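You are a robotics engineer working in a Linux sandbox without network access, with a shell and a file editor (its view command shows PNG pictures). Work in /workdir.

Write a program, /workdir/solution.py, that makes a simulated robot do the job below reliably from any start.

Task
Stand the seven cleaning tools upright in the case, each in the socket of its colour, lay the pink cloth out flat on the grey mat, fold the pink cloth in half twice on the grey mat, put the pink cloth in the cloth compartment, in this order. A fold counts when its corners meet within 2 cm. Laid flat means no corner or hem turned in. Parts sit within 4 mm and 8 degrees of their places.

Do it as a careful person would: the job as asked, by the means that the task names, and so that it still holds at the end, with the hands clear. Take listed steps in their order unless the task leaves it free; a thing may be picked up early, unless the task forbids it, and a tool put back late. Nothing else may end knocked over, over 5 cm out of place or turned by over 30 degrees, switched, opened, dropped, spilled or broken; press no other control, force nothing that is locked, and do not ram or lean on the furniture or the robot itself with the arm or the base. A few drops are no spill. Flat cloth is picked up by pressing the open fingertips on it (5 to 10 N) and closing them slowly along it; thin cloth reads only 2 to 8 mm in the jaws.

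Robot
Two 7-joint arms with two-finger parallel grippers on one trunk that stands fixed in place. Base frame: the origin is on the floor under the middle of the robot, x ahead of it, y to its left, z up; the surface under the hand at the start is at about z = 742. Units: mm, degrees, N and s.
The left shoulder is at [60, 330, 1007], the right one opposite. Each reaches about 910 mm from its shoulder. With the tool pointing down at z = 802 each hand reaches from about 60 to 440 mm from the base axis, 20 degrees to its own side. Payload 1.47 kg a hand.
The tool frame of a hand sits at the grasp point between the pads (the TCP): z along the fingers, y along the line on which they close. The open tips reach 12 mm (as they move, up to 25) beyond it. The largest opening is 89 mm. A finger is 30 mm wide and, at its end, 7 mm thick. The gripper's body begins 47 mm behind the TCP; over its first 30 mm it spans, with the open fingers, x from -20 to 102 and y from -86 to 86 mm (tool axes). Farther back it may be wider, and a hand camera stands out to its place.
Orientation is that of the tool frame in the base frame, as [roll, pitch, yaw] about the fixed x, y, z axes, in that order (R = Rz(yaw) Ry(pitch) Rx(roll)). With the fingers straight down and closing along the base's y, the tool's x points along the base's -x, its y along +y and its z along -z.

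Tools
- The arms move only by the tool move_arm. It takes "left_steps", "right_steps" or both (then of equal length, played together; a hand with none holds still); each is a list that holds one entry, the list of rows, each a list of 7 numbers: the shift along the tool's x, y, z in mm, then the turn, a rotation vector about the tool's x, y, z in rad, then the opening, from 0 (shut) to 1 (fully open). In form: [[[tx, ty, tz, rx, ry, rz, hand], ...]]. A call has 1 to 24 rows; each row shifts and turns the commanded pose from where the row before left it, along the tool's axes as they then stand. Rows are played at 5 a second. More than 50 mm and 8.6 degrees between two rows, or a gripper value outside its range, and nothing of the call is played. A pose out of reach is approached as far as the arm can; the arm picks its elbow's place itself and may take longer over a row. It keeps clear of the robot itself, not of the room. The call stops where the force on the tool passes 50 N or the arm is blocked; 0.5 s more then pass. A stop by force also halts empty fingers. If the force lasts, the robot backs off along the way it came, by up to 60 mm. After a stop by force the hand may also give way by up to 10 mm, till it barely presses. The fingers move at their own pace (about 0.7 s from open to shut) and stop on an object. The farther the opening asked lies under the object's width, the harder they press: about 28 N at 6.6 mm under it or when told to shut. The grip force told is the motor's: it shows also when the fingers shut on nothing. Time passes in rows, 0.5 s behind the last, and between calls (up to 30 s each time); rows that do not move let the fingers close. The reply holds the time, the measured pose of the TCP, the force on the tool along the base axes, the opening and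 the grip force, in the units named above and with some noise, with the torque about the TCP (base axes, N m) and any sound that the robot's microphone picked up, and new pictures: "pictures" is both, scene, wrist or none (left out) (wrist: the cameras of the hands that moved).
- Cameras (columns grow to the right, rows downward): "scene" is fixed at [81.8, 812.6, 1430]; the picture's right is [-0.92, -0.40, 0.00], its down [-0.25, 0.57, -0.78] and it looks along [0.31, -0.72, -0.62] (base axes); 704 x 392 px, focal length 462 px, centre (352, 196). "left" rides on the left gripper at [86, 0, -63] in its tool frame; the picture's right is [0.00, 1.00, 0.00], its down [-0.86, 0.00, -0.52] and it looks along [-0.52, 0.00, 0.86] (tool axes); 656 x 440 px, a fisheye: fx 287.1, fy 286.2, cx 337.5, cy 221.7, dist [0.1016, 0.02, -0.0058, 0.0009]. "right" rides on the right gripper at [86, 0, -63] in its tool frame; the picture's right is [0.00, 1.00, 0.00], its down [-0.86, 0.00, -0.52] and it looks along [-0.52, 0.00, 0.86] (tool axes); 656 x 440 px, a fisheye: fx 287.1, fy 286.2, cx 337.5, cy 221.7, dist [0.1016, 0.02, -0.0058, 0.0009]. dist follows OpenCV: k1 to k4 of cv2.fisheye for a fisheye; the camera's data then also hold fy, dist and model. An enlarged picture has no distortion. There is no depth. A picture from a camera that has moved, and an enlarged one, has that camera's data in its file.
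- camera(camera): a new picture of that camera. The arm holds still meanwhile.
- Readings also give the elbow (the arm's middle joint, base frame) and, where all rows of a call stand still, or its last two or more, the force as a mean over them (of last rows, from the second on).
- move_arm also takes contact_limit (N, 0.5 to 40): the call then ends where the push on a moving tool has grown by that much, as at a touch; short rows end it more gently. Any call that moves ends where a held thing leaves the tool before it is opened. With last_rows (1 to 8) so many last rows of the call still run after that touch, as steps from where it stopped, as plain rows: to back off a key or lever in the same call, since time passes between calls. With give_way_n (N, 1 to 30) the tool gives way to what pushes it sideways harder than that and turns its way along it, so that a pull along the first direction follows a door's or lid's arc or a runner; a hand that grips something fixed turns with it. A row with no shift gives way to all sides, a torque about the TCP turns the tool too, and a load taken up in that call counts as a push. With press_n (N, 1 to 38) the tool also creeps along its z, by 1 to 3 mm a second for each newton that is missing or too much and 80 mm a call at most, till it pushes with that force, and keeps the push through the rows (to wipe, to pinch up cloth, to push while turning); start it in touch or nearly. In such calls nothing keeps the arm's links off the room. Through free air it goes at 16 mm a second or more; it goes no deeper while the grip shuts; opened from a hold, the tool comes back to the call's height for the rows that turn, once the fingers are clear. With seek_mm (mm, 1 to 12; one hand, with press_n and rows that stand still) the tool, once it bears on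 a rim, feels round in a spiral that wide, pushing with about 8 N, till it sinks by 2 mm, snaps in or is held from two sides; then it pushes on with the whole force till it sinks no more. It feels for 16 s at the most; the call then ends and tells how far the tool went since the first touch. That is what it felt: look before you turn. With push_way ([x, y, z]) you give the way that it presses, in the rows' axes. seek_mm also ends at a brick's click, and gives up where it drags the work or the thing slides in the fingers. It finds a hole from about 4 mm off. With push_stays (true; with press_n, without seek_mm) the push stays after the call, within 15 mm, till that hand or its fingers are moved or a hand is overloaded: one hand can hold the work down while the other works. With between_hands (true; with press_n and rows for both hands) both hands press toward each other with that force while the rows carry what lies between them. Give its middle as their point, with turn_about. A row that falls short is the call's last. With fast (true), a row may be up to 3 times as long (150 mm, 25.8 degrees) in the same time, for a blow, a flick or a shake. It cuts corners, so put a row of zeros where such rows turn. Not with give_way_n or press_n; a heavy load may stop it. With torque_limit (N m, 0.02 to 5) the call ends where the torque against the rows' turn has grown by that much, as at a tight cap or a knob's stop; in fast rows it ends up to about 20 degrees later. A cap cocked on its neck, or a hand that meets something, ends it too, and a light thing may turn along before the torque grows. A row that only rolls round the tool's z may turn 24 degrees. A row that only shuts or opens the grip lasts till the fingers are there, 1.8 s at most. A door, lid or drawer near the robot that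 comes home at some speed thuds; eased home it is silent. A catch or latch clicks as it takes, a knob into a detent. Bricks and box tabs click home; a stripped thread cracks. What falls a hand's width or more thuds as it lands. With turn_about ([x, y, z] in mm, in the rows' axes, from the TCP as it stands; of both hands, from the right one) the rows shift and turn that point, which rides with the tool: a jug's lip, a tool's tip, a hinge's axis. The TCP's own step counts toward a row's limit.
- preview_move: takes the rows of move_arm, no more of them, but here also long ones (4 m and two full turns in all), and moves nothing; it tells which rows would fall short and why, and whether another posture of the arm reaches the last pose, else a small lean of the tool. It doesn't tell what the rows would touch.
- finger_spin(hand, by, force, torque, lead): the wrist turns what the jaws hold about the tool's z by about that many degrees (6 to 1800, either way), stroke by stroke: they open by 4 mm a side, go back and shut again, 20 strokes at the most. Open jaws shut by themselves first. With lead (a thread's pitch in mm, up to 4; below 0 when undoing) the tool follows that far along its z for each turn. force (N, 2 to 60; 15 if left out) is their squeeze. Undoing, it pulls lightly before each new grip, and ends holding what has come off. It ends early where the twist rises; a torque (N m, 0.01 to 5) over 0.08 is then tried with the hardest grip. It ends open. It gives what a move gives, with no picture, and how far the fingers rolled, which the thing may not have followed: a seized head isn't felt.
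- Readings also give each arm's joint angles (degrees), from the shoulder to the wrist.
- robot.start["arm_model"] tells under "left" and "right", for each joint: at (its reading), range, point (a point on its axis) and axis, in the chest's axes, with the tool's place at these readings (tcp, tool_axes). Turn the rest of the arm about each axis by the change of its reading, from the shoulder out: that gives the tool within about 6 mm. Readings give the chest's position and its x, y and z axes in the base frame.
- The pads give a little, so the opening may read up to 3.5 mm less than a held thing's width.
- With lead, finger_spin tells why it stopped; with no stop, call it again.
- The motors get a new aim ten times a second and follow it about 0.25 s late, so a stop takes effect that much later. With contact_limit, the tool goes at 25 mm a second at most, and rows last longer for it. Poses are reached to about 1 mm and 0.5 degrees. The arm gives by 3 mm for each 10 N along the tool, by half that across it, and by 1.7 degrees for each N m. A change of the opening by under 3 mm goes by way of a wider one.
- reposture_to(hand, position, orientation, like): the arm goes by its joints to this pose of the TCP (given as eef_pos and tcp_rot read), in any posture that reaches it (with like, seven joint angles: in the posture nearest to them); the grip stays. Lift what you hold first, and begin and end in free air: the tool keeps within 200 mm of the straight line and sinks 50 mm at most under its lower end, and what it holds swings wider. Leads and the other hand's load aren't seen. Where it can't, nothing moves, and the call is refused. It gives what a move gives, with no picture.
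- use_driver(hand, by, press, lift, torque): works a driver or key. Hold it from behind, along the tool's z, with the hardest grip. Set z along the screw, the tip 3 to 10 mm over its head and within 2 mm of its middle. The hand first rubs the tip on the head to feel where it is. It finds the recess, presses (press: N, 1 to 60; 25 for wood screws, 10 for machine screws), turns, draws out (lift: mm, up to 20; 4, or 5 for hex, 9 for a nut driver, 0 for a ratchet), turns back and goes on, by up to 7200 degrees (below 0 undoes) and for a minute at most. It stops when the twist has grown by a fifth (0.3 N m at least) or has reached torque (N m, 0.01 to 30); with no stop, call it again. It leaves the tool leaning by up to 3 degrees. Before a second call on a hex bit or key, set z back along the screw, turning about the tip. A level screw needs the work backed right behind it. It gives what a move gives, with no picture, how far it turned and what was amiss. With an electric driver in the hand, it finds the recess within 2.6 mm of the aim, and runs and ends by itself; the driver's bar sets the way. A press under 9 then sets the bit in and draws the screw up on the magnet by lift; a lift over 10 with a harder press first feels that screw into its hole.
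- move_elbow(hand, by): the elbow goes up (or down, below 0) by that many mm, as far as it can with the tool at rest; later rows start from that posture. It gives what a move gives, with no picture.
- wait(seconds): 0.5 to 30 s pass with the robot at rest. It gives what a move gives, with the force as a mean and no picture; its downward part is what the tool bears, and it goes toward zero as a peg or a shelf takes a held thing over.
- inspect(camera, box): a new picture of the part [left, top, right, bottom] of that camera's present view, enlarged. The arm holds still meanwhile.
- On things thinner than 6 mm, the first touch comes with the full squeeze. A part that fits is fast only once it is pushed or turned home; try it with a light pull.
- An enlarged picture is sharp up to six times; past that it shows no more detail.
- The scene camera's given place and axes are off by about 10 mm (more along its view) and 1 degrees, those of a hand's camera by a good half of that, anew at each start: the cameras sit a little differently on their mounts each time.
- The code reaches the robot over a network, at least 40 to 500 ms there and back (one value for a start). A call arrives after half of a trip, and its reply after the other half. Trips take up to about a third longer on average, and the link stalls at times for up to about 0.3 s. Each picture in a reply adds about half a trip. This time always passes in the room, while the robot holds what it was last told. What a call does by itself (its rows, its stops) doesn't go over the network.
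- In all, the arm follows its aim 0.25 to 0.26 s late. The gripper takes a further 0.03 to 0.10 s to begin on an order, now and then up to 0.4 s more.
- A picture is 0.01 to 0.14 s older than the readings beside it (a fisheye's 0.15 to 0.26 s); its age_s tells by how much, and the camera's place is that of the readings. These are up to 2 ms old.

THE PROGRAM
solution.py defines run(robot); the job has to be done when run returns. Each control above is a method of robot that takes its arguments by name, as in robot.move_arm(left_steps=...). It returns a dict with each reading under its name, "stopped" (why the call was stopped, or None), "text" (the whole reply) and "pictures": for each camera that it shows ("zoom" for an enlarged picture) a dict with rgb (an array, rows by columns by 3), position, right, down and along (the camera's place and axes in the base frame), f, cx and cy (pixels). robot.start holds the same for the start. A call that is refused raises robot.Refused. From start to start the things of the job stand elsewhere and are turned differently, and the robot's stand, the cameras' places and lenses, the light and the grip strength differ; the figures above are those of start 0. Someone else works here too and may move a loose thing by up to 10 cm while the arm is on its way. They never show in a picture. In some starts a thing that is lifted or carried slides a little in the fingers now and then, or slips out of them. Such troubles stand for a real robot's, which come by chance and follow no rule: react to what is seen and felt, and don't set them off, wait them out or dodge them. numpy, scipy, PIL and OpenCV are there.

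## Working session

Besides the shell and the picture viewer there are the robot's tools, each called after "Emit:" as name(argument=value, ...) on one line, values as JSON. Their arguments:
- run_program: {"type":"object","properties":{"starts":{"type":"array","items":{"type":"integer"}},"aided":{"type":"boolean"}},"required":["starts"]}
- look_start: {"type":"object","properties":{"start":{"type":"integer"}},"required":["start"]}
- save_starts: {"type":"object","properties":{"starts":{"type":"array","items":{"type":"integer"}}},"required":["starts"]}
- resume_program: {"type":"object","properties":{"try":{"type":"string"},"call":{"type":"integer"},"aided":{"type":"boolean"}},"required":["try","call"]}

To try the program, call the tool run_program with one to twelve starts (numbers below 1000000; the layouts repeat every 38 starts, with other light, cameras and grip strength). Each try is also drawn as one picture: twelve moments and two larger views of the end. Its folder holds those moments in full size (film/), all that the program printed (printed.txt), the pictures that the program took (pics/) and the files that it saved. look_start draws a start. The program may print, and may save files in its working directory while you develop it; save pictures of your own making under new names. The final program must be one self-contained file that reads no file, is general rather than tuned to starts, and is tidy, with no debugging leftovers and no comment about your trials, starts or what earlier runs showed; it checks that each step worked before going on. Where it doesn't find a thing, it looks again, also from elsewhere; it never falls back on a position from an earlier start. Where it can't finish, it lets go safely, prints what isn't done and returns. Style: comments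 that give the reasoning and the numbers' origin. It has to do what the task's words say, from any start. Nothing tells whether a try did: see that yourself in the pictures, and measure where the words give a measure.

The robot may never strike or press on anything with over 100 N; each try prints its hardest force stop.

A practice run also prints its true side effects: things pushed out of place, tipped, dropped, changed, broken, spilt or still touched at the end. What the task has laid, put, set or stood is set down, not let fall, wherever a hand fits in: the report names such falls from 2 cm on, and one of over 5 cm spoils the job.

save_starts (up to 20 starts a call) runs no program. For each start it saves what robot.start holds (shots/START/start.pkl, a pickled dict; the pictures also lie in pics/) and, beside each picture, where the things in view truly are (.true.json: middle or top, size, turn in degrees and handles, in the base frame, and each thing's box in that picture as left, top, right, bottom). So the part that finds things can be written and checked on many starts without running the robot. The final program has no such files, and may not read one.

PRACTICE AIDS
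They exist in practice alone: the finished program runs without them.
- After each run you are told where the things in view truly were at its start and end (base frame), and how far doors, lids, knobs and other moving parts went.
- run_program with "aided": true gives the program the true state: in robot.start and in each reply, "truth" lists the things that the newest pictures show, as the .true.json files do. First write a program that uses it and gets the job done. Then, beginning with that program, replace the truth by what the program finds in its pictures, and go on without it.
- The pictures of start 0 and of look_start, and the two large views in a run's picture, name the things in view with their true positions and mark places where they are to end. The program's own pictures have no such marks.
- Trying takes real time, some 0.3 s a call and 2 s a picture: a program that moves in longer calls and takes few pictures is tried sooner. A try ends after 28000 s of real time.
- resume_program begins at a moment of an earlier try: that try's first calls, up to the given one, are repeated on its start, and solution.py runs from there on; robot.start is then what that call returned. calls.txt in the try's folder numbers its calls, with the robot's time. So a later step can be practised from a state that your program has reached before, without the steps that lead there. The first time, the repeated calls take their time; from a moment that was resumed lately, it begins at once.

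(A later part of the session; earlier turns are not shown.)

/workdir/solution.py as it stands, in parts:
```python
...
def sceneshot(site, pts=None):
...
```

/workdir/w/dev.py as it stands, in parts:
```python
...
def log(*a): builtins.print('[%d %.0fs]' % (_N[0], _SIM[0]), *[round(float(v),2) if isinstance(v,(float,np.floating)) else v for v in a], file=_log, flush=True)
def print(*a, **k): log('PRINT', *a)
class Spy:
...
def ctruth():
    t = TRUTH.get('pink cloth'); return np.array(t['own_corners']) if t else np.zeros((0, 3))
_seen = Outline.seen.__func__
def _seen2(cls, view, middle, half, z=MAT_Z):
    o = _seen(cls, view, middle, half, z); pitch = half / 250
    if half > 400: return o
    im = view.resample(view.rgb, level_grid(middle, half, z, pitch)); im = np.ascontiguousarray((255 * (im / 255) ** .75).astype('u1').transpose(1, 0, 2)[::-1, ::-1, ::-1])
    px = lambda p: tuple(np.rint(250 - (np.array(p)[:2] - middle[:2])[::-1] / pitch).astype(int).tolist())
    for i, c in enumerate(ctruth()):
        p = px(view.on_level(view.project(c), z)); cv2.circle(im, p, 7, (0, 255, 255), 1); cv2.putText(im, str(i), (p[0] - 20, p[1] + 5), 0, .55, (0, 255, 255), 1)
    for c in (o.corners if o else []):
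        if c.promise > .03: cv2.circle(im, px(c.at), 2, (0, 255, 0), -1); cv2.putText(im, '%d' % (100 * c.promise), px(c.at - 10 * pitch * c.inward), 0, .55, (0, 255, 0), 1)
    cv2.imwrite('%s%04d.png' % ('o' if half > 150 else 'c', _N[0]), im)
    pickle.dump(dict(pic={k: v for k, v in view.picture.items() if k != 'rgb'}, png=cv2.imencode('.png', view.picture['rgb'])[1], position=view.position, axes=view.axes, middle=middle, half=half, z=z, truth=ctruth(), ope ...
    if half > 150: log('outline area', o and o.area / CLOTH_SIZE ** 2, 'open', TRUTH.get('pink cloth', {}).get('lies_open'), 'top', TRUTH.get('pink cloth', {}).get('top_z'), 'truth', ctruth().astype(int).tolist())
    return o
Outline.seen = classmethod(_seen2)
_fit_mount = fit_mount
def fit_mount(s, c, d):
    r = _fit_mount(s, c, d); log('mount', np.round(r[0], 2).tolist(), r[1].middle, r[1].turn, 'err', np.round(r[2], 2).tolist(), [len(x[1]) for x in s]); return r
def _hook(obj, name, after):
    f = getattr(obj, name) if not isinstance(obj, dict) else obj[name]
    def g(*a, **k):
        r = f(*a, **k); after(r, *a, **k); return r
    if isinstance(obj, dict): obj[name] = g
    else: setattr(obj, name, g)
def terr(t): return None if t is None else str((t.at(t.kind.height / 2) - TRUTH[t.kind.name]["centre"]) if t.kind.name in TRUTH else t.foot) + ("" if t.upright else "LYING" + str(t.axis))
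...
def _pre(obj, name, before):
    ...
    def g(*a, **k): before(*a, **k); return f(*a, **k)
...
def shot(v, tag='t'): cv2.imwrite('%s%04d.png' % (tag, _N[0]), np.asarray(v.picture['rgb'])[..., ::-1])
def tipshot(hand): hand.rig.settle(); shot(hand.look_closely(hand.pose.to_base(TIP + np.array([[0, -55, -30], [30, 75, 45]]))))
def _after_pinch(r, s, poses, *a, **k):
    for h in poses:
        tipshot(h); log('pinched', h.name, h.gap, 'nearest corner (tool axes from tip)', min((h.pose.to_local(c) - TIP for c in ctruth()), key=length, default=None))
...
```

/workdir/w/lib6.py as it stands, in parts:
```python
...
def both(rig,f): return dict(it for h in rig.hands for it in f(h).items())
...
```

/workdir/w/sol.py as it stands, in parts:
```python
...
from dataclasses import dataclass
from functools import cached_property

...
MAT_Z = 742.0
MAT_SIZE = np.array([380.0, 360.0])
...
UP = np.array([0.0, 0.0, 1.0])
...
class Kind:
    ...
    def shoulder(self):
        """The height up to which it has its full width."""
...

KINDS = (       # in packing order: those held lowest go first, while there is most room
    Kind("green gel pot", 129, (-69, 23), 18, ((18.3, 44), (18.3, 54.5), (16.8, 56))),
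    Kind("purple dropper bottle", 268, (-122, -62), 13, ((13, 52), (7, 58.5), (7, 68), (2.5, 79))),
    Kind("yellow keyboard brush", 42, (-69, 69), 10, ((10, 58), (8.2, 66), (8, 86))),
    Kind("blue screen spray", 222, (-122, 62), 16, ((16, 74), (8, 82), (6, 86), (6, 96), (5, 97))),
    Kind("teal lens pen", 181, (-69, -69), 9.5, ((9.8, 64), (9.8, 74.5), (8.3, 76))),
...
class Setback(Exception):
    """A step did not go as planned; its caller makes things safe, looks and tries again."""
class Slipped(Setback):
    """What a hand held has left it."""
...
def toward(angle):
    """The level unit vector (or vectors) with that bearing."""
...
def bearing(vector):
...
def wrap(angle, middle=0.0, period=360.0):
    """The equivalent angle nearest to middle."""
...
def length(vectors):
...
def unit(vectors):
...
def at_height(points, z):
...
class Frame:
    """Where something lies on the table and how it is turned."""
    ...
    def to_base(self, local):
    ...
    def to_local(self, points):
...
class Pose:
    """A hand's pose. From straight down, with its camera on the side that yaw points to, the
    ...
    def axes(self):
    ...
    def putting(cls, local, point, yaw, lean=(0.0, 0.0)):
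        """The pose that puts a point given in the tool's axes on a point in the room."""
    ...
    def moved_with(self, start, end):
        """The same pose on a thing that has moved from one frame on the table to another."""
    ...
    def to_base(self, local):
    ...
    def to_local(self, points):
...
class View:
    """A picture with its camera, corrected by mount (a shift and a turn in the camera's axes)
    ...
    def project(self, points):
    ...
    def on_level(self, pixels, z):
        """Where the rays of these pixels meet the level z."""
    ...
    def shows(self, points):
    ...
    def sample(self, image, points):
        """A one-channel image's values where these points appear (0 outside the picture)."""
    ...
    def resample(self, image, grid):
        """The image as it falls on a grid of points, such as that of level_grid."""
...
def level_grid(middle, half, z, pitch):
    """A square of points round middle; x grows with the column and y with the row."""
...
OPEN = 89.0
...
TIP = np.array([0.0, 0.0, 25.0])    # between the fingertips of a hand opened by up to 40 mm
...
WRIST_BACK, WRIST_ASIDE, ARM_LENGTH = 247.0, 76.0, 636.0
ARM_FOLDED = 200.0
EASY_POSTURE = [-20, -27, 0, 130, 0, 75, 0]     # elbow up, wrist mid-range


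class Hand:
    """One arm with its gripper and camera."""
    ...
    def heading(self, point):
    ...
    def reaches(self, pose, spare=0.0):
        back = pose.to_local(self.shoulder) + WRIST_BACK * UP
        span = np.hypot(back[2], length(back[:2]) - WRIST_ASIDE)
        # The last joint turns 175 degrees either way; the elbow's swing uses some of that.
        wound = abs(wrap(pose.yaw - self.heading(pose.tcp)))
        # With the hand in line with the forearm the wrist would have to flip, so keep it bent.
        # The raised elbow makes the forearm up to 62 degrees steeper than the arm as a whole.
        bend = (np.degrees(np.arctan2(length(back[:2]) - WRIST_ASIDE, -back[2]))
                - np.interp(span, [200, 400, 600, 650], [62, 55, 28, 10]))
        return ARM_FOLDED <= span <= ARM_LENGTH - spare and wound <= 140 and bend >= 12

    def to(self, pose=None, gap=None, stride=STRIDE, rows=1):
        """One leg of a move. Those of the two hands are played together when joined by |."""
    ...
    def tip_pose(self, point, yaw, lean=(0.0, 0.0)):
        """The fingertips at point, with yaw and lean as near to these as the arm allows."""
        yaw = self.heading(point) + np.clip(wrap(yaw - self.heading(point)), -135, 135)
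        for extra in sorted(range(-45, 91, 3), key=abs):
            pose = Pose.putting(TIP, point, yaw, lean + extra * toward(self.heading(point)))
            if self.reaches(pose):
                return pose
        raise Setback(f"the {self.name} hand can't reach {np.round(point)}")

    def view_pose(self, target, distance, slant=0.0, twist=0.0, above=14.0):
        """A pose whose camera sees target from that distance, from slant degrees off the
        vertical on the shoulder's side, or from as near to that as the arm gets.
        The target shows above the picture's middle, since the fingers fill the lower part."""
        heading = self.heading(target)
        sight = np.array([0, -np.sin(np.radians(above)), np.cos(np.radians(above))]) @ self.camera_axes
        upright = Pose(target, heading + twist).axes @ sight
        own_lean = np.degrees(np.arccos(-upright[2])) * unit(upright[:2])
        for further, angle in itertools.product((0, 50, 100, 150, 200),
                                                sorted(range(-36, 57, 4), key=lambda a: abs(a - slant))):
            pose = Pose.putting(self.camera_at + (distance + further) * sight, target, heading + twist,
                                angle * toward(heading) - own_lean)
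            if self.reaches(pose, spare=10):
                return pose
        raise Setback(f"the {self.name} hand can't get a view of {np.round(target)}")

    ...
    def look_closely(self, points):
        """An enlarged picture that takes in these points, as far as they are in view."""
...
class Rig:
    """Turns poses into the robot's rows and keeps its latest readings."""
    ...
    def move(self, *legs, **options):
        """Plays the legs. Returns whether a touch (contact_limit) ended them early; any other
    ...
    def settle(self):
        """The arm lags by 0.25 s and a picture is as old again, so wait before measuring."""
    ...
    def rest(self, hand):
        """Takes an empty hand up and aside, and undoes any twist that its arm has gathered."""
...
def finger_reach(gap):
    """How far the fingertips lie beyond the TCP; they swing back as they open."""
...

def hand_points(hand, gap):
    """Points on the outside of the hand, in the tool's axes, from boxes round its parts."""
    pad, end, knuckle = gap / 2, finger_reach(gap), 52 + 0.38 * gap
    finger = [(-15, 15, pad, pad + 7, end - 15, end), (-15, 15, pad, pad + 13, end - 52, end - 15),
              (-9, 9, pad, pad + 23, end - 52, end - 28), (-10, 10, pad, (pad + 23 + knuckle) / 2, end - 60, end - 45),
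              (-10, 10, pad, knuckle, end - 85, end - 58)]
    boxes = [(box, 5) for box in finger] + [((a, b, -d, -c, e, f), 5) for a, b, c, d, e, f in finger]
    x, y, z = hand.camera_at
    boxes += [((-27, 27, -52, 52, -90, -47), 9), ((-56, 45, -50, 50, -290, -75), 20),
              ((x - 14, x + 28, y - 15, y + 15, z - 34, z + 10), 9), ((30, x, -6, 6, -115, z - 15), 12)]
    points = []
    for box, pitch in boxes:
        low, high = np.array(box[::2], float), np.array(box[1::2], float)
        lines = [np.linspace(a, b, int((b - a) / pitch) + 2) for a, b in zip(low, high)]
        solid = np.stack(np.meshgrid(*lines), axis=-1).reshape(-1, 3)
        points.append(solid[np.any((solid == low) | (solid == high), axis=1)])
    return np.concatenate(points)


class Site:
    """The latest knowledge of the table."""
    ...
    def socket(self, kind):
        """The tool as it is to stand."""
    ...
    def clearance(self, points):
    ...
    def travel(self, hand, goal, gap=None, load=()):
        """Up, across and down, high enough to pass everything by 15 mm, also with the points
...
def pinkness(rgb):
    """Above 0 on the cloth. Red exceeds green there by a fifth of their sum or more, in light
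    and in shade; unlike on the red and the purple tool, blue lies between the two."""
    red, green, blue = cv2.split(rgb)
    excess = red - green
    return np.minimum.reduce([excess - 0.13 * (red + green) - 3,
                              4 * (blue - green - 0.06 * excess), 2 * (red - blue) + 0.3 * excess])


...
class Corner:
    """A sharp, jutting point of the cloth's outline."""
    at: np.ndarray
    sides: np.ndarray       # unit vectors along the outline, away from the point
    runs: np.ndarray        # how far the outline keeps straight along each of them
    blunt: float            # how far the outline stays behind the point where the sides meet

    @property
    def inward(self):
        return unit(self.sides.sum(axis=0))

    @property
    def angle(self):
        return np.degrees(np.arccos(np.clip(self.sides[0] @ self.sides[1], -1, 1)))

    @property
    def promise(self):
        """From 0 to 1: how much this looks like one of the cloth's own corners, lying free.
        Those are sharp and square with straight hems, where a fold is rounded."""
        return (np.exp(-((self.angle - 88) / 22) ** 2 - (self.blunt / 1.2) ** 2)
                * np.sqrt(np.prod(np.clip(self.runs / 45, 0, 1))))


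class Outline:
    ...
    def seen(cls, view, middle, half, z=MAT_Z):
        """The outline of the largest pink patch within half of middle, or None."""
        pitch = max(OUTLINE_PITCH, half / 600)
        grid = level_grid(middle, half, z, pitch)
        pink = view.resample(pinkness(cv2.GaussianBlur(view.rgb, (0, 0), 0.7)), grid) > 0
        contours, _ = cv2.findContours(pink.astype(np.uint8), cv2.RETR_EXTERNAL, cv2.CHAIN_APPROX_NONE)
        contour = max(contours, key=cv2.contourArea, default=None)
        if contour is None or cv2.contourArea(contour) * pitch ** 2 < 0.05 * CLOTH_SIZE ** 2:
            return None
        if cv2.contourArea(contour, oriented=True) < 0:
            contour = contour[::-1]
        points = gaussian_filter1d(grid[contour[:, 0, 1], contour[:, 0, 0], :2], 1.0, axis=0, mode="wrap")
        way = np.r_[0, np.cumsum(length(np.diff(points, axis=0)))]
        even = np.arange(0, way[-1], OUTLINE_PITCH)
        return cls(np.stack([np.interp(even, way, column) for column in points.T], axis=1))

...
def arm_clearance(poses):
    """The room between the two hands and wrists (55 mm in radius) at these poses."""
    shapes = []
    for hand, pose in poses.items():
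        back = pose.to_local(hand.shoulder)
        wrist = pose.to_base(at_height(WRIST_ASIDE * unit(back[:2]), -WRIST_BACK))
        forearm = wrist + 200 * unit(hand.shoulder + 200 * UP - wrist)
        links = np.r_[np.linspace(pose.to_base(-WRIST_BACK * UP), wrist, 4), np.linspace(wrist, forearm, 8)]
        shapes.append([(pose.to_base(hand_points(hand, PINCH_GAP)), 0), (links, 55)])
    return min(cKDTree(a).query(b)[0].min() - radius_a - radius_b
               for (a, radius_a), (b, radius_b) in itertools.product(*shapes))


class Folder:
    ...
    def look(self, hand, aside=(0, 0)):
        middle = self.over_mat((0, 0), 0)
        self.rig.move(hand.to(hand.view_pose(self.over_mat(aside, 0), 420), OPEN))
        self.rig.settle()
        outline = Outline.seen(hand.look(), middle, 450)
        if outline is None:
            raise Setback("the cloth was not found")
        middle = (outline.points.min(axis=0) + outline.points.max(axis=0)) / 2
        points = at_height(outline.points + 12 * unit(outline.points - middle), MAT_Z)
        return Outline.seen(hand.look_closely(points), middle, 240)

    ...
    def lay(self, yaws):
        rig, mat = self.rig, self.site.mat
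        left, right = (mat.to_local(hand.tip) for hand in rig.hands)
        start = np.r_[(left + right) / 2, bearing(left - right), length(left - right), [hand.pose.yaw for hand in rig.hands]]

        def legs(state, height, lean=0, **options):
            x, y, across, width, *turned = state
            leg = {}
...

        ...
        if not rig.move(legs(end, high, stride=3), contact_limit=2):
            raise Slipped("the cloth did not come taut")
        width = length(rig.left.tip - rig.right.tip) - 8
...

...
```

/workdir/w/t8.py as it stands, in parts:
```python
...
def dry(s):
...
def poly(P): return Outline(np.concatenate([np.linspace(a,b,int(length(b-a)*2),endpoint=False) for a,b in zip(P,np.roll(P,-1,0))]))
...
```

View /workdir/w/a.png

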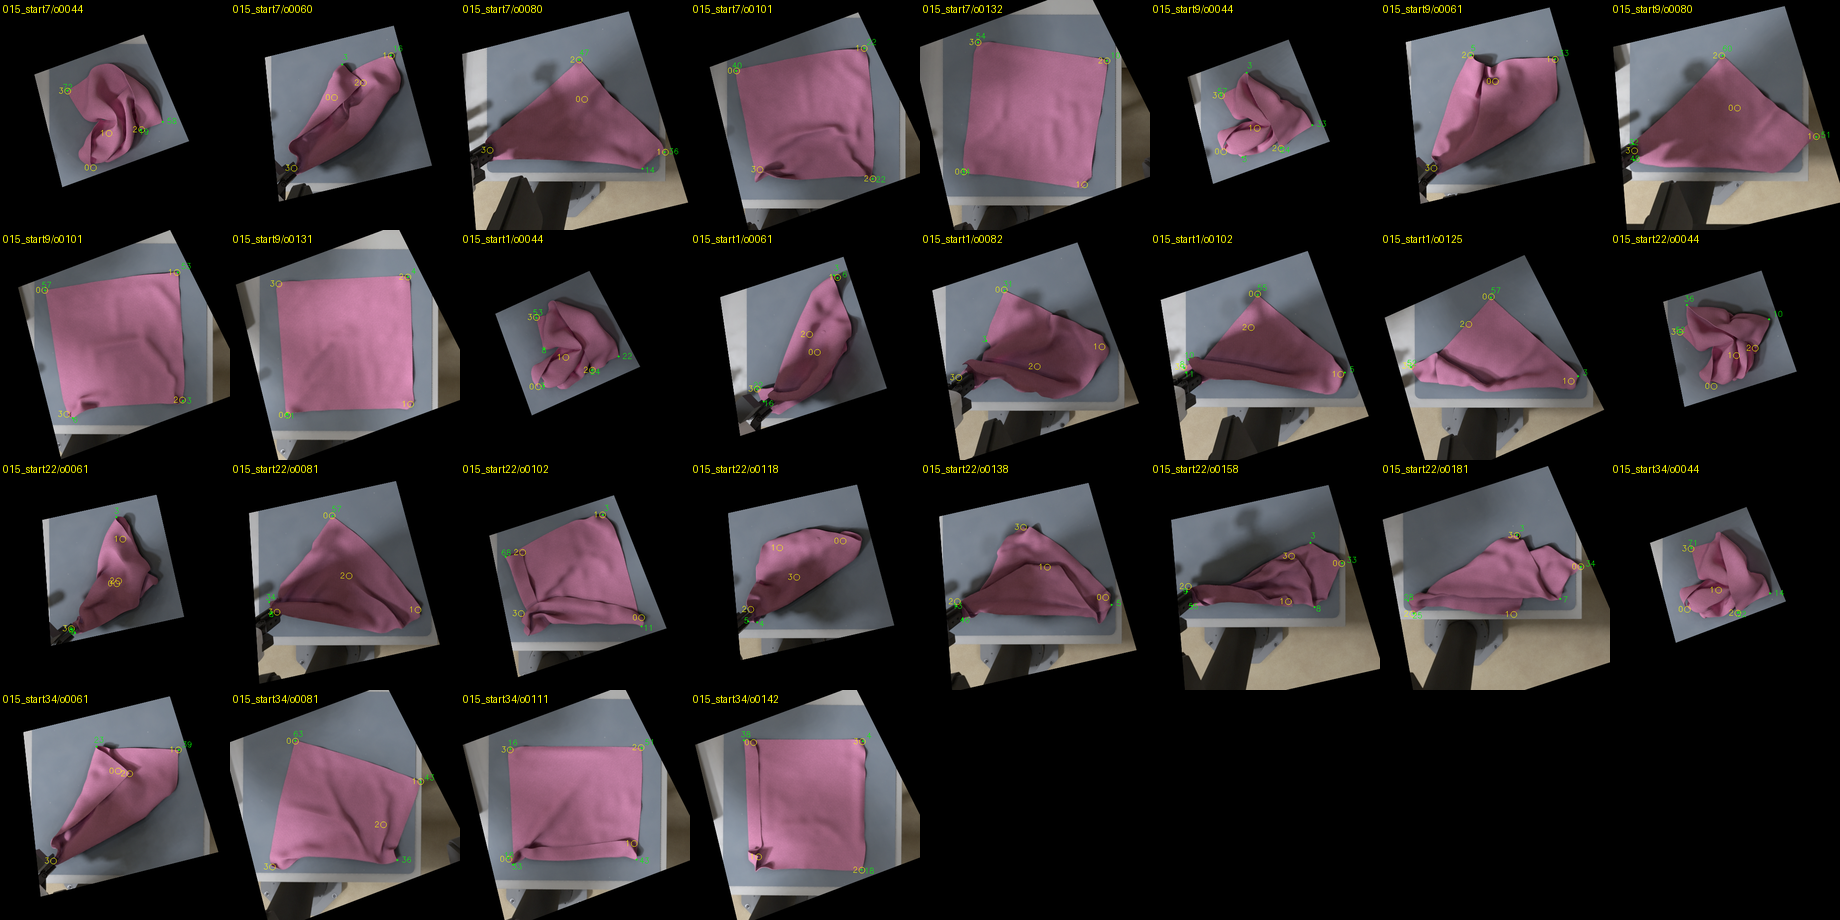

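```bash
cd /workdir && mkdir -p old && cp src/50_clothsee.py src/60_cloth.py old/ && python3 - <<'EOF'
import re
p='src/20_rig.py'; s=open(p).read()
s=s.replace("ARM_FOLDED = 200.0\n","ARM_FOLDED = 200.0\nWRIST_TURN = 152.0      # the last joint turns 175 degrees either way; the elbow's swing uses some\n")
s=s.replace("        # The last joint turns 175 degrees either way; the elbow's swing uses some of that.\n","")
s=s.replace("wound <= 140","wound <= WRIST_TURN")
s=s.replace('''        """The fingertips at point, with yaw and lean as near to these as the arm allows."""
        yaw = self.heading(point) + np.clip(wrap(yaw - self.heading(point)), -135, 135)
''','''        """The fingertips at point, with a lean as near to this one as the arm allows."""
''')
s=s.replace("slant=0.0, twist=0.0, above=14.0):","slant=0.0, twist=0.0, above=14.0, aside=0.0):")
s=s.replace('''        vertical on the shoulder's side, or from as near to that as the arm gets.
''','''        vertical on the shoulder's side (or as near to that as the arm gets) and aside to the right.
''')
s=s.replace("angle * toward(heading) - own_lean)","angle * toward(heading) + aside * toward(heading + 90) - own_lean)")
open(p,'w').write(s)
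EOF
cat > src/50_clothsee.py <<'EOF'
# ------------------------------------------------------------------------------------------
# Seeing the cloth
# ------------------------------------------------------------------------------------------
CLOTH_SIZE = 270.0
OUTLINE_PITCH = 0.5


def pinkness(view):
    """Above 0 on the cloth. Red exceeds green there by a fifth of their sum or more, in light
    and in shade; unlike on the red and the purple tool, blue lies between the two."""
    red, green, blue = cv2.split(cv2.GaussianBlur(view.rgb, (0, 0), 0.7))
    excess = red - green
    return np.minimum.reduce([excess - 0.13 * (red + green) - 3,
                              4 * (blue - green - 0.06 * excess), 2 * (red - blue) + 0.3 * excess])


@dataclass
class Corner:
    """A sharp, jutting point of the cloth's outline."""
    along: float            # how far round the outline it is
    at: np.ndarray
    sides: np.ndarray       # unit vectors away from the point, forward and back along the outline
    runs: np.ndarray        # how far the outline keeps about straight along each of them
    blunt: float            # how far the outline stays behind the point where the sides meet
    height: float

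    @property
    def promise(self):
        """From 0 to 1: how much this looks like one of the cloth's own corners, lying free.
        Those are sharp and square with straight hems, where a fold is rounded and raised."""
        angle = np.degrees(np.arccos(np.clip(self.sides[0] @ self.sides[1], -1, 1)))
        return (np.exp(-((angle - 88) / 25) ** 2 - (self.blunt / 1.6) ** 2 - (self.height / 8) ** 2)
                * np.sqrt(np.prod(np.clip(self.runs / 45, 0, 1))))


class Outline:
    """The cloth's outline, anticlockwise, as it falls on the level z that the cloth lies on."""

    def __init__(self, points, z=MAT_Z):
        self.points, self.z = points, z
        self.heights = np.zeros(len(points))
        self.share = cv2.contourArea(points.astype(np.float32)) / CLOTH_SIZE ** 2
        self.middle = (points.min(axis=0) + points.max(axis=0)) / 2

    @classmethod
    def seen(cls, view, middle, half, z=MAT_Z):
        """The outline of the largest pink patch within half of middle, or None."""
        pitch = max(OUTLINE_PITCH, half / 600)
        grid = level_grid(middle, half, z, pitch)
        pink = view.resample(pinkness(view), grid) > 0
        contours, _ = cv2.findContours(pink.astype(np.uint8), cv2.RETR_EXTERNAL, cv2.CHAIN_APPROX_NONE)
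        contour = max(contours, key=cv2.contourArea, default=None)
        if contour is None or cv2.contourArea(contour) * pitch ** 2 < 0.05 * CLOTH_SIZE ** 2:
            return None
        if cv2.contourArea(contour, oriented=True) < 0:
            contour = contour[::-1]
        points = gaussian_filter1d(grid[contour[:, 0, 1], contour[:, 0, 0], :2], 1.0, axis=0, mode="wrap")
        way = np.r_[0, np.cumsum(length(np.diff(points, axis=0)))]
        even = np.arange(0, way[-1], OUTLINE_PITCH)
        return cls(np.stack([np.interp(even, way, column) for column in points.T], axis=1), z)

    def grown(self, margin):
        """The outline's points, that much further out, on its level."""
        forward = unit(np.roll(self.points, -6, axis=0) - np.roll(self.points, 6, axis=0))
        return at_height(self.points + margin * forward[:, ::-1] * [1, -1], self.z)

    def measure_heights(self, view, others):
        """Each point of the outline lies somewhere on its ray in the view that it came from:
        no lower than where that ray first runs over pink in all the other views."""
        levels = np.arange(0.0, 41.0, 2.0)
        feet = self.grown(-1.5)
        rays = (view.position - feet) / (view.position[2] - self.z)
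        points = feet + levels[:, None, None] * rays
        pink = np.all([(other.sample(pinkness(other), points) > 0) | ~other.shows(points) for other in others], axis=0)
        pink[-1] = True
        self.heights = levels[np.argmax(pink, axis=0)]

    def still_in(self, view):
        """Whether all the pink in a later view can belong to a cloth within this outline."""
        grid = level_grid(self.middle, 260, self.z, 4.0)
        pink = grid[view.resample(pinkness(view), grid) > 0]
        polygon = self.points[::8].astype(np.float32)
        # A heap is up to 60 mm high, so each ray is followed that far up.
        rays = (view.position - pink) / (view.position[2] - self.z)
        within = [any(cv2.pointPolygonTest(polygon, tuple((foot + height * ray)[:2]), True) > -8
                      for height in (0, 20, 40, 60)) for foot, ray in zip(pink[::7], rays[::7])]
        return len(within) > 10 and np.mean(within) > 0.93

    def _indices(self, along, start, stop):
        steps = (along + np.arange(start, stop, np.sign(stop - start) * OUTLINE_PITCH)) / OUTLINE_PITCH
        return np.rint(steps).astype(int) % len(self.points)

    def _stretch(self, along, start, stop):
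        """The outline from start to stop mm beyond a point on it (negative: before it)."""
        return self.points[self._indices(along, start, stop)]

    @cached_property
    def corners(self):
        reach = int(5 / OUTLINE_PITCH)
        chords = (np.roll(self.points, -reach, axis=0) - self.points) @ [1, 1j]
        bend = np.degrees(np.angle(chords * np.roll(chords, reach).conj()))
        corners = []
        for index in np.flatnonzero((bend > 35) & (bend == maximum_filter1d(bend, 2 * reach, mode="wrap"))):
            along, anchors, sides, runs = index * OUTLINE_PITCH, [], [], []
            for way in (1, -1):
                near, far = self._stretch(along, 2.5 * way, 10 * way), self._stretch(along, 2.5 * way, 330 * way)
                side = unit(near[-4:].mean(axis=0) - near[:4].mean(axis=0))
                # A hem may curve gently; it has ended where it has swerved by 30 degrees.
                swerved = unit(far[reach:] - far[:-reach]) @ side < np.cos(np.radians(30))
                anchors.append(near.mean(axis=0))
                sides.append(side)
                runs.append(5 + OUTLINE_PITCH * np.argmax(np.r_[swerved, True]))
            meet = anchors[0] + sides[0] * np.linalg.lstsq(np.c_[sides[0], -sides[1]], anchors[1] - anchors[0], rcond=None)[0][0]
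            corners.append(Corner(along, self.points[index], np.array(sides), np.array(runs),
                                  length(self._stretch(along, -4, 4) - meet).min(),
                                  np.percentile(self.heights[self._indices(along, -14, 14)], 70)))
        return sorted(corners, key=lambda corner: -corner.promise)

    def edge(self, along):
        """The frame at a point of the outline whose x points inward, and how unfit the edge is
        there to be pinched: 0 where it is straight and on the ground, 1 where that is doubtful."""
        piece = self._stretch(along, -22, 22)
        frame = Frame(piece[22:-22].mean(axis=0), bearing(piece[-1] - piece[0]) + 90)
        return frame, np.ptp(frame.to_local(piece)[:, 0]) / 10 + self.heights[self._indices(along, -22, 22)].mean() / 12

    def hems(self):
        """(corner, way, length, other corner or None) for each straight stretch of the outline
        that leaves a likely corner, forward (way 1) or back (-1)."""
        corners = [corner for corner in self.corners if corner.promise > 0.2]
        for corner, way in itertools.product(corners, (1, -1)):
            offsets = self._stretch(corner.along, 0, 320 * way)[4::4] - corner.at
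            # Row k holds how far the points up to k lie from the chord to point k.
            astray = np.tril(np.abs(unit(offsets) @ (offsets[:, ::-1] * [1, -1]).T)).max(axis=1)
            straight = offsets[:np.flatnonzero(astray < 10)[-1] + 1]
            end = np.argmax(straight @ unit(straight[-1]) - 0.5 * np.arange(len(straight)))
            other = next((other for other in corners if length(other.at - corner.at - straight[end]) < 12), None)
            yield corner, way, (way * (other.along - corner.along)) % (len(self.points) * OUTLINE_PITCH) if other else 2.0 * end, other

    @cached_property
    def quad(self):
        """The four corners, anticlockwise, in which lines along the sides of a flat or folded
        cloth meet."""
        box = cv2.boxPoints(cv2.minAreaRect(self.points.astype(np.float32)))
        quad = box[np.argsort([bearing(point - box.mean(axis=0)) for point in box])].astype(float)
        for _ in range(2):
            normals, distances = [], []
            for start, end in zip(quad, np.roll(quad, -1, axis=0)):
                side = Frame((start + end) / 2, bearing(end - start))
                along, inward = side.to_local(self.points).T
                near = (np.abs(along) < 0.4 * length(end - start)) & (inward < side.to_local(self.middle)[1] / 2)
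                slope, offset = np.polyfit(along[near], inward[near], 1) if near.sum() > 20 else (0, 0)
                normals.append(toward(side.turn + np.degrees(np.arctan(slope)) + 90))
                distances.append(normals[-1] @ side.to_base((0, offset)))
            quad = np.array([np.linalg.solve([normals[k - 1], normals[k]], [distances[k - 1], distances[k]])
                             for k in range(4)])
        return quad

    @property
    def sides(self):
        """The lengths of the quad's sides; side k runs from its corner k to the next."""
        return length(np.roll(self.quad, -1, axis=0) - self.quad)

    @property
    def missing(self):
        """How far the cloth stays behind each corner of the quad."""
        return cKDTree(self.points).query(self.quad)[0]

    def mid_side(self, k):
        """The frame on the outline half way along a side of the quad, its x pointing across."""
        middles = (self.quad + np.roll(self.quad, -1, axis=0)) / 2
        frame = Frame(middles[k % 4], bearing(middles[(k + 2) % 4] - middles[k % 4]))
        inward, along = frame.to_local(self.points).T
        near = (np.abs(along) < 22) & (inward < self.sides.min() / 2)
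        return Frame(frame.to_base((inward[near].mean(), 0)), frame.turn)


EOF
cat > src/55_handling.py <<'EOF'
# ------------------------------------------------------------------------------------------
# Pinching cloth up, carrying it and laying it down
# ------------------------------------------------------------------------------------------
PINCH_GAP = 40.0
PRESS = 8.0         # N
THINNEST = 0.7      # the fingers read under 0.3 mm on nothing and over 1 mm on cloth
NEAREST = 265.0     # the hand meets its own arm when it comes much nearer to the shoulder


def together(poses, rise=0.0, **options):
    """One leg of a move for several hands; a hand whose pose is None stays where it is."""
    return {hand: hand.to(pose and pose + rise * UP, **options)[hand] for hand, pose in poses.items()}


def arm_clearance(poses, gap):
    """The room between the two hands and wrists (55 mm in radius) at these poses."""
    shapes = []
    for hand, pose in poses.items():
        back = pose.to_local(hand.shoulder)
        wrist = pose.to_base(at_height(WRIST_ASIDE * unit(back[:2]), -WRIST_BACK))
        forearm = wrist + 200 * unit(hand.shoulder + 200 * UP - wrist)
        links = np.r_[np.linspace(pose.to_base(-WRIST_BACK * UP), wrist, 4), np.linspace(wrist, forearm, 8)]
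        shapes.append([(pose.to_base(hand_points(hand, gap)[::3]), 0), (links, 55)])
    return min(cKDTree(a).query(b)[0].min() - radius_a - radius_b
               for (a, radius_a), (b, radius_b) in itertools.product(*shapes))


def pleat_poses(edge, tilts):
    """(cost, pose) for the ways to pinch a pleat into an edge, closing along it. Tilted inward,
    the fingers stand on their outer corners, just within the edge; otherwise on the inner ones."""
    for (rank, tilt), side in itertools.product(enumerate(tilts), (1, -1)):
        corner, inside = (-15, 6) if tilt > 0 else (15, 26 + tilt / 3)
        yield rank, Pose.putting(np.array([side * corner, 0, finger_reach(PINCH_GAP)]),
                                 at_height(edge.to_base((inside, 0)), MAT_Z),
                                 edge.turn + 90 - 90 * side, tilt * toward(edge.turn))


@dataclass(frozen=True)
class Hold:
    """The hands' poses on the cloth, with a frame between them whose x points to where the
    cloth is to trail from them."""
    frame: Frame
    poses: dict

    def at(self, frame, back=0.0, height=0.0, lean=0.0):
        """The poses when the hold is back short of another frame and that much higher, with
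        the fingers leaning toward the trailing cloth."""
        poses = {}
        for hand, pose in self.poses.items():
            moved = pose.moved_with(self.frame, frame) + at_height(back * toward(frame.turn), height)
            yaw = wrap(pose.yaw, hand.heading(pose.tcp)) + frame.turn - self.frame.turn
            if len(self.poses) > 1 and abs(yaw - hand.heading(moved.tcp)) > WRIST_TURN:
                raise Setback(f"the {hand.name} wrist can't turn that far")
            poses[hand] = hand.tip_pose(moved.to_base(TIP), yaw, moved.lean + lean * toward(frame.turn))
        return poses

    def widened(self, by):
        """The same hold with each hand that much further from the middle."""
        middle = np.mean([pose.to_base(TIP) for pose in self.poses.values()], axis=0)
        return Hold(self.frame, {hand: pose + by * unit(at_height(pose.to_base(TIP) - middle, 0))
                                 for hand, pose in self.poses.items()})


class Handler:
    """The motions that all work on the cloth is made of."""

    def __init__(self, site):
        self.site, self.rig = site, site.rig

    # -------------------------------------------------------------------------- planning
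    def crowding(self, poses, gap=0.0):
        """0 where the hands have ample room at these poses, and infinite where they have none."""
        for hand, pose in poses.items():
            if (not hand.reaches(pose) or length((pose.tcp - hand.shoulder)[:2]) < NEAREST
                    or self.site.clearance((pose + 6 * UP).to_base(hand_points(hand, gap))) < 5):
                return np.inf
        room = arm_clearance(poses, gap) if len(poses) > 1 else np.inf
        return max(40 - room, 0) / 10 if room > 15 else np.inf

    def pinches(self, options, gap=PINCH_GAP):
        """(cost, poses) for the combinations of each hand's options that there is room for."""
        usable = [[(cost, hand, pose) for cost, pose in choices
                   if hand.reaches(pose + 50 * UP) and self.crowding({hand: pose}, gap) == 0][:6]
                  for hand, choices in options.items()]
        for combination in itertools.product(*usable):
            poses = {hand: pose for _, hand, pose in combination}
            cost = self.crowding(poses, gap) + sum(cost + (wrap(pose.yaw - hand.heading(pose.tcp)) / 170) ** 4
                                                   for cost, hand, pose in combination)
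            if cost < np.inf:
                yield cost, poses

    def place(self, turn, shape, stations):
        """The cost and the best frame with that turn for laying down a shape: well within the
        mat, and with each hand's stations (given in that frame too) in its easy reach."""
        mat, turned = self.site.mat, Frame(np.zeros(2), turn)
        middles = level_grid(mat.middle, 190, 0, 5).reshape(-1, 1, 3)[..., :2]
        on_mat = mat.to_local(middles + turned.to_base(shape))
        cost = ((np.maximum(np.abs(on_mat) - MAT_SIZE / 2 + 35, 0) / 25) ** 2).sum(axis=(1, 2))
        cost += length(on_mat.mean(axis=1)) / 300
        for hand, points in stations.items():
            distance = length(middles + turned.to_base(points) - hand.shoulder[:2])
            cost += ((np.maximum(distance - 670, 0) / 80) ** 2 + (np.maximum(310 - distance, 0) / 12) ** 2).sum(axis=1)
        return cost.min(), Frame(middles[np.argmin(cost), 0], turn)

    def choose(self, plans, path):
        """Of several (cost, hold, goal) the best one, counting the room along the path too."""
        best = np.inf, None, None
        for cost, hold, goal in sorted(plans, key=lambda plan: plan[0]):
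            if cost >= best[0]:
                break
            try:
                cost += max(self.crowding(hold.at(goal, *station)) for station in (path[0], *path[-2:]))
            except Setback:
                continue
            best = min(best, (cost, hold, goal), key=lambda plan: plan[0])
        return best

    # -------------------------------------------------------------------------- moving
    def holding(self, hand):
        return hand.asked_gap < 1 and hand.gap > THINNEST

    def check_hold(self, hands):
        if not all(self.holding(hand) for hand in hands):
            raise Slipped("the cloth is not between the fingers")

    def hover(self, hold, outline, gap=PINCH_GAP):
        """Brings the open hands over their places and makes sure that the cloth is still there."""
        hands = [hand for hand in self.rig.hands if hand in hold.poses and not self.holding(hand)]
        for hand in self.rig.hands:
            if hand not in hold.poses:
                self.rig.rest(hand)
        # The hand that is over the mat goes first, and each comes in from its own side.
        for hand in sorted(hands, key=lambda hand: length(hand.tip[:2] - outline.middle)):
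            self.site.travel(hand, hold.widened(15).at(hold.frame, height=70)[hand], gap)
        self.rig.settle()
        if not outline.still_in(hands[-1].look()):
            raise Setback("the cloth is no longer where it was")
        return {hand: hold.poses[hand] for hand in hands}

    def press(self, poses, force):
        self.rig.move(together(poses, 30, stride=20), together(poses, 15, stride=15))
        self.rig.move(together(poses, 5, stride=10))
        self.rig.move(together(dict.fromkeys(poses), rows=5), press_n=force)

    def pinch(self, poses, ends=None, force=PRESS):
        """Presses the open fingers on the cloth and closes them, while they slide to the poses
        in ends, if given. A pressing arm creeps outward by 0.45 mm per N, which is taken out."""
        rig = self.rig
        self.press(poses, force)
        closed = {hand: hand.pose + ((ends or poses)[hand].tcp - pose.tcp)
                  + at_height(-0.45 * force * toward(hand.heading(pose.tcp)), 0) for hand, pose in poses.items()}
        rig.move(together(closed, gap=0, rows=8), together(dict.fromkeys(poses), rows=2), press_n=force)
        closed = {hand: hand.pose for hand in poses}
        rig.move(together(closed, 10, stride=5), together(closed, 30, stride=15))
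        self.check_hold(poses)

    def hoist(self, hold, goal, back, height, over):
        """Lifts the cloth till it hangs, moving over it by that much so as not to drag it, and
        takes it to where laying it down begins."""
        start, end = hold.frame.to_base((over, 0)), goal.to_base((back, 0))
        frames = [Frame(start + share * (end - start), hold.frame.turn + share * (goal.turn - hold.frame.turn))
                  for share in np.linspace(0, 1, 6 if len(hold.poses) > 1 else 2)]
        self.rig.move(together(hold.at(hold.frame, over / 2, height / 2), stride=25),
                      *(together(hold.at(frame, 0, height), stride=25) for frame in frames))
        self.check_hold(hold.poses)

    def stretch(self, hold, goal, back, height):
        """Moves the hands apart till the cloth between them is taut, and eases it a little."""
        def width(poses):
            return length(np.subtract(*(pose.to_base(TIP) for pose in poses)))

        if not self.rig.move(together(hold.widened(60).at(goal, back, height), stride=3), contact_limit=2):
            raise Slipped("the cloth did not come taut")
        hold = hold.widened((width(hand.pose for hand in hold.poses) - width(hold.poses.values()) - 4) / 2)
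        self.rig.move(together(hold.at(goal, back, height)))
        return hold

    def lay(self, hold, goal, path):
        """Lets the cloth come to rest, then draws it down along the path."""
        rig = self.rig
        rig.move(together(hold.at(goal, *path[0]), stride=25), together(dict.fromkeys(hold.poses), rows=3))
        rig.move(*(together(hold.at(goal, *station), stride=np.clip(before[1] / 8, 10, 25))
                   for before, station in zip(path, path[1:])))
        self.check_hold(hold.poses)

    def release(self, hands):
        """Opens the fingers a little and draws them back along their own length."""
        poses = {hand: hand.pose for hand in hands}
        drawn = {hand: pose + -28 * pose.axes[:, 2] for hand, pose in poses.items()}
        self.rig.move(together(poses, 6, gap=20, rows=3), together(drawn, 6, stride=10), together(drawn, 100))


EOF
cat > src/60_cloth.py <<'EOF'
# ------------------------------------------------------------------------------------------
# Spreading, folding and stowing the cloth
# ------------------------------------------------------------------------------------------
HALF = CLOTH_SIZE / 2
# A pinch leaves a crease. From this far off a corner on, the cloth's weight flattens it again;
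# nearer, the corner would stay turned up.
OFF_CORNER = 45.0
ANY_TILT = (0, 12, -10, 22, -20, 32, -30)
# Ways of laying hanging cloth down, as (distance from the end, height, lean). The hands go
# further than the cloth is long, so that its end is dragged a little and can't tuck under.
STRIP_PATH = ((370, 385, 0), (290, 335, 0), (20, 45, 0), (0, 20, 0))
TRIANGLE_PATH = ((270, 255, 0), (180, 190, 0), (35, 40, 20), (0, 15, 25))
SHEET_PATH = ((310, 285, 0), (220, 215, 0), (35, 45, 0), (0, 20, 0))
FOLD_PATH = ((145, 140, 0), (125, 120, 0), (75, 85, 0), (15, 25, 25), (0, 10, 35))
PACKET_PATH = ((105, 150, 0), (105, 120, 0), (65, 85, 0), (15, 30, 0), (0, 12, 0))


def rectangle(near, far, half):
    return np.array([(near, -half), (far, -half), (far, half), (near, half)], float)


class Folder(Handler):
    """The steps of the work on the cloth."""

    def look(self, hand=None, heights=True):
        """The cloth's outline from above, with its heights from three more views."""
        rig, site, hand = self.rig, self.site, hand or self.rig.right
        if not self.holding(rig.other(hand)):
            rig.rest(rig.other(hand))
        rig.move(hand.to(hand.view_pose(at_height(site.mat.middle, MAT_Z), 420, above=18), OPEN))
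        rig.settle()
        outline = Outline.seen(hand.look(), site.mat.middle, 450)
        if outline is None:
            raise Setback("the cloth was not found")
        view = hand.look_closely(outline.grown(12))
        outline = Outline.seen(view, outline.middle, 240)
        if heights:
            others = []
            for slant, aside in ((28, 0), (-12, 26), (-12, -26)):
                rig.move(hand.to(hand.view_pose(at_height(outline.middle, MAT_Z), 380, slant, above=18, aside=aside)))
                rig.settle()
                others.append(hand.look_closely(outline.grown(20)))
            outline.measure_heights(view, others)
        return outline

    def pair_holds(self, edges, tilts, sides=(1, -1)):
        """(cost, hold) for the ways in which the two hands can pinch pleats into two edges.
        The cloth is to trail to the left (side 1) or the right (-1) of the line between them."""
        middle, line = (edges[0].middle + edges[1].middle) / 2, bearing(edges[1].middle - edges[0].middle)
        ahead = np.mean([hand.heading(middle) for hand in self.rig.hands])
        hands = self.rig.hands[::-1] if wrap(line - ahead) > 0 else self.rig.hands
        for cost, poses in self.pinches({hand: pleat_poses(edge, tilts) for hand, edge in zip(hands, edges)}):
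            for side in sides:
                yield cost, Hold(Frame(middle, line + 90 * side), poses)

    def plans(self, holds, turns, shape, path, later=None):
        """(cost, hold, goal) for laying each hold down with each turn that leaves the arms
        uncrossed. later gives, for each hand's side, a point that it has to reach afterward."""
        places = {}
        for (cost, hold), turn in itertools.product(holds, turns):
            tips = {hand: hold.frame.to_local(pose.to_base(TIP)) for hand, pose in hold.poses.items()}
            key = turn, *((hand, tip[1] > -1) for hand, tip in tips.items())
            if len(tips) > 1 and tips[self.rig.left][1] * np.cos(np.radians(turn)) <= 0:
                continue
            if key not in places:
                places[key] = self.place(turn, shape, {
                    hand: [tip, tip + (0.85 * path[0][0], 0), *([later * np.array([1, np.sign(tip[1])])] if later else [])]
                    for hand, tip in tips.items()})
            strain, goal = places[key]
            yield cost + strain, hold, Frame(goal.middle, wrap(turn, hold.frame.turn))

    # -------------------------------------------------------------------------- spreading
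    def draw_out(self, hold, twist=0):
        """Lifts the cloth by one hand and lays it as a strip that ends in the other's reach."""
        (hand, pose), = hold.poses.items()
        other = self.rig.other(hand)
        hold = Hold(Frame(hold.frame.middle, hold.frame.turn + twist), hold.poses)
        plans = []
        for turn in range(30, 151, 10):
            cost, goal = self.place(turn * other.side, [(0, 0), (240, -70), (240, 70), (345, 0)],
                                    {hand: [(0, 0), (320, 0)], other: [(290, -50), (290, 50)]})
            plans.append((cost, hold, goal))
        _, hold, goal = self.choose(plans, STRIP_PATH)
        if hold is None:
            return None
        self.hoist(hold, goal, *STRIP_PATH[0][:2], over=80)
        self.lay(hold, goal, STRIP_PATH)
        return Hold(goal, hold.at(goal))

    def far_edge(self, anchor, anyhow):
        """Looks at the free end of a strip for the second hand's place. The corner there lies
        opposite to the one by the first hand. Of its two hems, the one that points more nearly
        at that hand leads to the hem that it holds; the line between places on those two cuts
        off a flap that covers neither of the other two hems."""
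        (hand, pose), = anchor.poses.items()
        other, end = self.rig.other(hand), anchor.frame.to_base((270, 0))
        self.rig.move(other.to(other.view_pose(at_height(end, MAT_Z), 330), OPEN))
        self.rig.settle()
        view = other.look_closely(at_height(anchor.frame.to_base(rectangle(20, 400, 140)), MAT_Z))
        outline = Outline.seen(view, anchor.frame.to_base((190, 0)), 240)
        if outline is None:
            raise Slipped("the cloth is not where it was laid")
        options = []
        for corner in outline.corners:
            offset = hand.tip[:2] - corner.at
            if corner.promise > 0.2 and length(offset) > 270:
                side = np.argmax(corner.sides @ offset)
                log('far corner', corner.promise, corner.sides @ offset, corner.runs)
                for off in (2 * OFF_CORNER, 1.5 * OFF_CORNER, OFF_CORNER):
                    edge, doubt = outline.edge(corner.along + (1 - 2 * side) * off)
                    if corner.runs[side] > off + 15 and doubt < 0.7:
                        options.append((doubt - off / 200, edge))
        if anyhow:
            tip = outline.points[np.argmax(length(outline.points - hand.tip[:2]))]
            for along in np.arange(0, len(outline.points) * OUTLINE_PITCH, 10):
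                edge, doubt = outline.edge(along)
                if 70 < length(edge.middle - tip) < 130:
                    options.append((1 + doubt, edge))
        return outline, [edge for _, edge in sorted(options, key=lambda option: option[0])]

    def anchors(self, outline):
        """Edges for the first hand, the best first: beside a free corner, else away from any."""
        options = []
        for corner, way, off in itertools.product(outline.corners[:4], (1, -1), (OFF_CORNER, 1.5 * OFF_CORNER)):
            edge, doubt = outline.edge(corner.along + way * off)
            options.append((doubt - 2 * corner.promise + max(off - corner.runs[int(way < 0)], 0) / 30 - off / 300, edge))
        for along in np.arange(0, len(outline.points) * OUTLINE_PITCH, 15):
            options.append(outline.edge(along)[::-1])
        return [edge for _, edge in sorted(options, key=lambda option: option[0])
                if all(length(corner.at - edge.middle) > OFF_CORNER - 8 for corner in outline.corners if corner.promise > 0.1)]

    def open_up(self, outline):
        """Turns any heap into a flat, lopsided triangle that has a whole hem free."""
        rig = self.rig
        for edge, hand in itertools.product(self.anchors(outline), rig.hands[::-1]):
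            options = list(self.pinches({hand: pleat_poses(edge, ANY_TILT)}))
            if options:
                anchor = Hold(edge, min(options, key=lambda option: option[0])[1])
                break
        else:
            raise Setback("no edge of the cloth can be reached")
        self.pinch(self.hover(anchor, outline))
        other = rig.other(hand)
        for attempt, twist in enumerate((0, 70, -140, 70, 90, 90)):
            laid = self.draw_out(anchor, twist)
            if laid is None:
                continue
            anchor = laid
            outline, edges = self.far_edge(anchor, attempt >= 3)
            for edge in edges[:6]:
                middle = (edge.middle + anchor.frame.middle) / 2
                frame = Frame(middle, bearing(edge.middle - middle) + 90 * other.side)
                holds = [(cost, Hold(frame, poses)) for cost, poses in
                         self.pinches({hand: [(0, anchor.poses[hand])], other: pleat_poses(edge, ANY_TILT)})]
                plans = self.plans(holds, range(140, 221, 10), [(0, -170), (0, 170), (210, 0)], TRIANGLE_PATH)
                _, hold, goal = self.choose(plans, TRIANGLE_PATH)
                if hold:
                    self.pinch(self.hover(hold, outline))
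                    self.hoist(hold.widened(-8), goal, 150, TRIANGLE_PATH[0][1], over=0)
                    hold = self.stretch(hold, goal, 150, TRIANGLE_PATH[0][1])
                    self.lay(hold, goal, TRIANGLE_PATH)
                    return self.release(hold.poses)
            rig.rest(other)
        raise Setback("the second hand found no place on the cloth")

    def lay_by_hem(self, outline):
        """Takes a free hem near both its ends and lays the cloth out from it. Tells whether
        there was such a hem."""
        plans = []
        for corner, way, size, other in outline.hems():
            if 215 < size < CLOTH_SIZE + 20 and not (other and way < 0):
                edges, doubts = zip(*(outline.edge(corner.along + way * off) for off in (OFF_CORNER, size - OFF_CORNER)))
                doubt = sum(doubts) + abs(size - CLOTH_SIZE) / 20 - corner.promise - (other.promise if other else -1)
                holds = self.pair_holds(edges, ANY_TILT, (way,))
                turns = [turn + back for turn in range(-15, 16, 5) for back in (0, 180)]
                cost, hold, goal = self.choose(self.plans(holds, turns, rectangle(0, CLOTH_SIZE, HALF), SHEET_PATH, (HALF, HALF)), SHEET_PATH)
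                log('hem', corner.at, way, size, doubts, doubt, cost)
                if hold and max(doubts) < 1:
                    plans.append((doubt + cost / 10, hold, goal))
        if not plans:
            return False
        _, hold, goal = min(plans, key=lambda plan: plan[0])
        # The inner fingers stay, so the pleats are made of the cloth beyond them.
        poses, hold = self.hover(hold, outline), hold.widened(-PINCH_GAP / 2)
        self.pinch(poses, hold.poses)
        self.hoist(hold, goal, 200, SHEET_PATH[0][1], over=HALF)
        hold = self.stretch(hold, goal, 200, SHEET_PATH[0][1])
        self.lay(hold, goal, SHEET_PATH)
        self.unpinch(hold, goal)
        return True

    def unpinch(self, hold, goal):
        rig = self.rig
        wide = hold.widened(PINCH_GAP / 2)
        rig.move(together(hold.at(goal, 0, 8), stride=6))
        rig.move(together(wide.at(goal, 0, 5), gap=PINCH_GAP, rows=6), together(wide.at(goal, 0, 100), stride=25))

    def is_flat(self, outline):
        log('flat?', outline.share, outline.sides, outline.missing, outline.heights.max())
        return outline.share > 0.95 and np.all(np.abs(outline.sides - CLOTH_SIZE) < 10) and outline.missing.max() < 9

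    def spread(self):
        """Works on the cloth until it lies flat on the mat, and returns its outline."""
        by_hem = 0
        for _ in range(12):
            outline = self.look()
            if self.is_flat(outline):
                return outline
            by_hem = by_hem + 1 if by_hem < 3 and self.lay_by_hem(outline) else 0
            if not by_hem:
                self.open_up(outline)
        raise Setback("the cloth would not lie flat")

    # -------------------------------------------------------------------------- folding
    def second_fold_plan(self, spine, hems):
        holds = self.pair_holds((spine, hems), (12, 20, 28))
        turns = range(0, 360, 15)
        return self.choose(self.plans(holds, turns, rectangle(-12, HALF, HALF / 2), FOLD_PATH), FOLD_PATH)

    def fold_once(self, outline):
        """Lifts the cloth by the middles of two hems, so that its halves hang side by side, and
        lays it down turned, such that the arms can get at its long sides next."""
        holds = [option for k in (0, 1) for option in self.pair_holds((outline.mid_side(k), outline.mid_side(k + 2)), ANY_TILT)]
        plans, afterward = [], {}
        turns = [turn + quarter for turn in range(20, 71, 10) for quarter in range(0, 360, 90)]
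        for cost, hold, goal in self.plans(holds, turns, rectangle(-12, HALF - 12, HALF), FOLD_PATH):
            key = round(goal.turn) % 360
            if key not in afterward:
                edges = Frame(goal.to_base((-12, 0)), goal.turn), Frame(goal.to_base((HALF - 12, 0)), goal.turn + 180)
                afterward[key] = min((cost for cost, _ in self.pair_holds(edges, (12, 20, 28))), default=np.inf)
            plans.append((cost + 2 * afterward[key], hold, goal))
        cost, hold, goal = self.choose(plans, FOLD_PATH)
        if hold is None:
            raise Setback("there is no room for the first fold")
        log('fold1', cost, hold.frame.turn, goal.turn, [length(p.lean) for p in hold.poses.values()])
        self.pinch(self.hover(hold, outline))
        self.hoist(hold, goal, *FOLD_PATH[0][:2], over=0)
        self.lay(hold, goal, FOLD_PATH)
        self.release(hold.poses)
        return goal.turn

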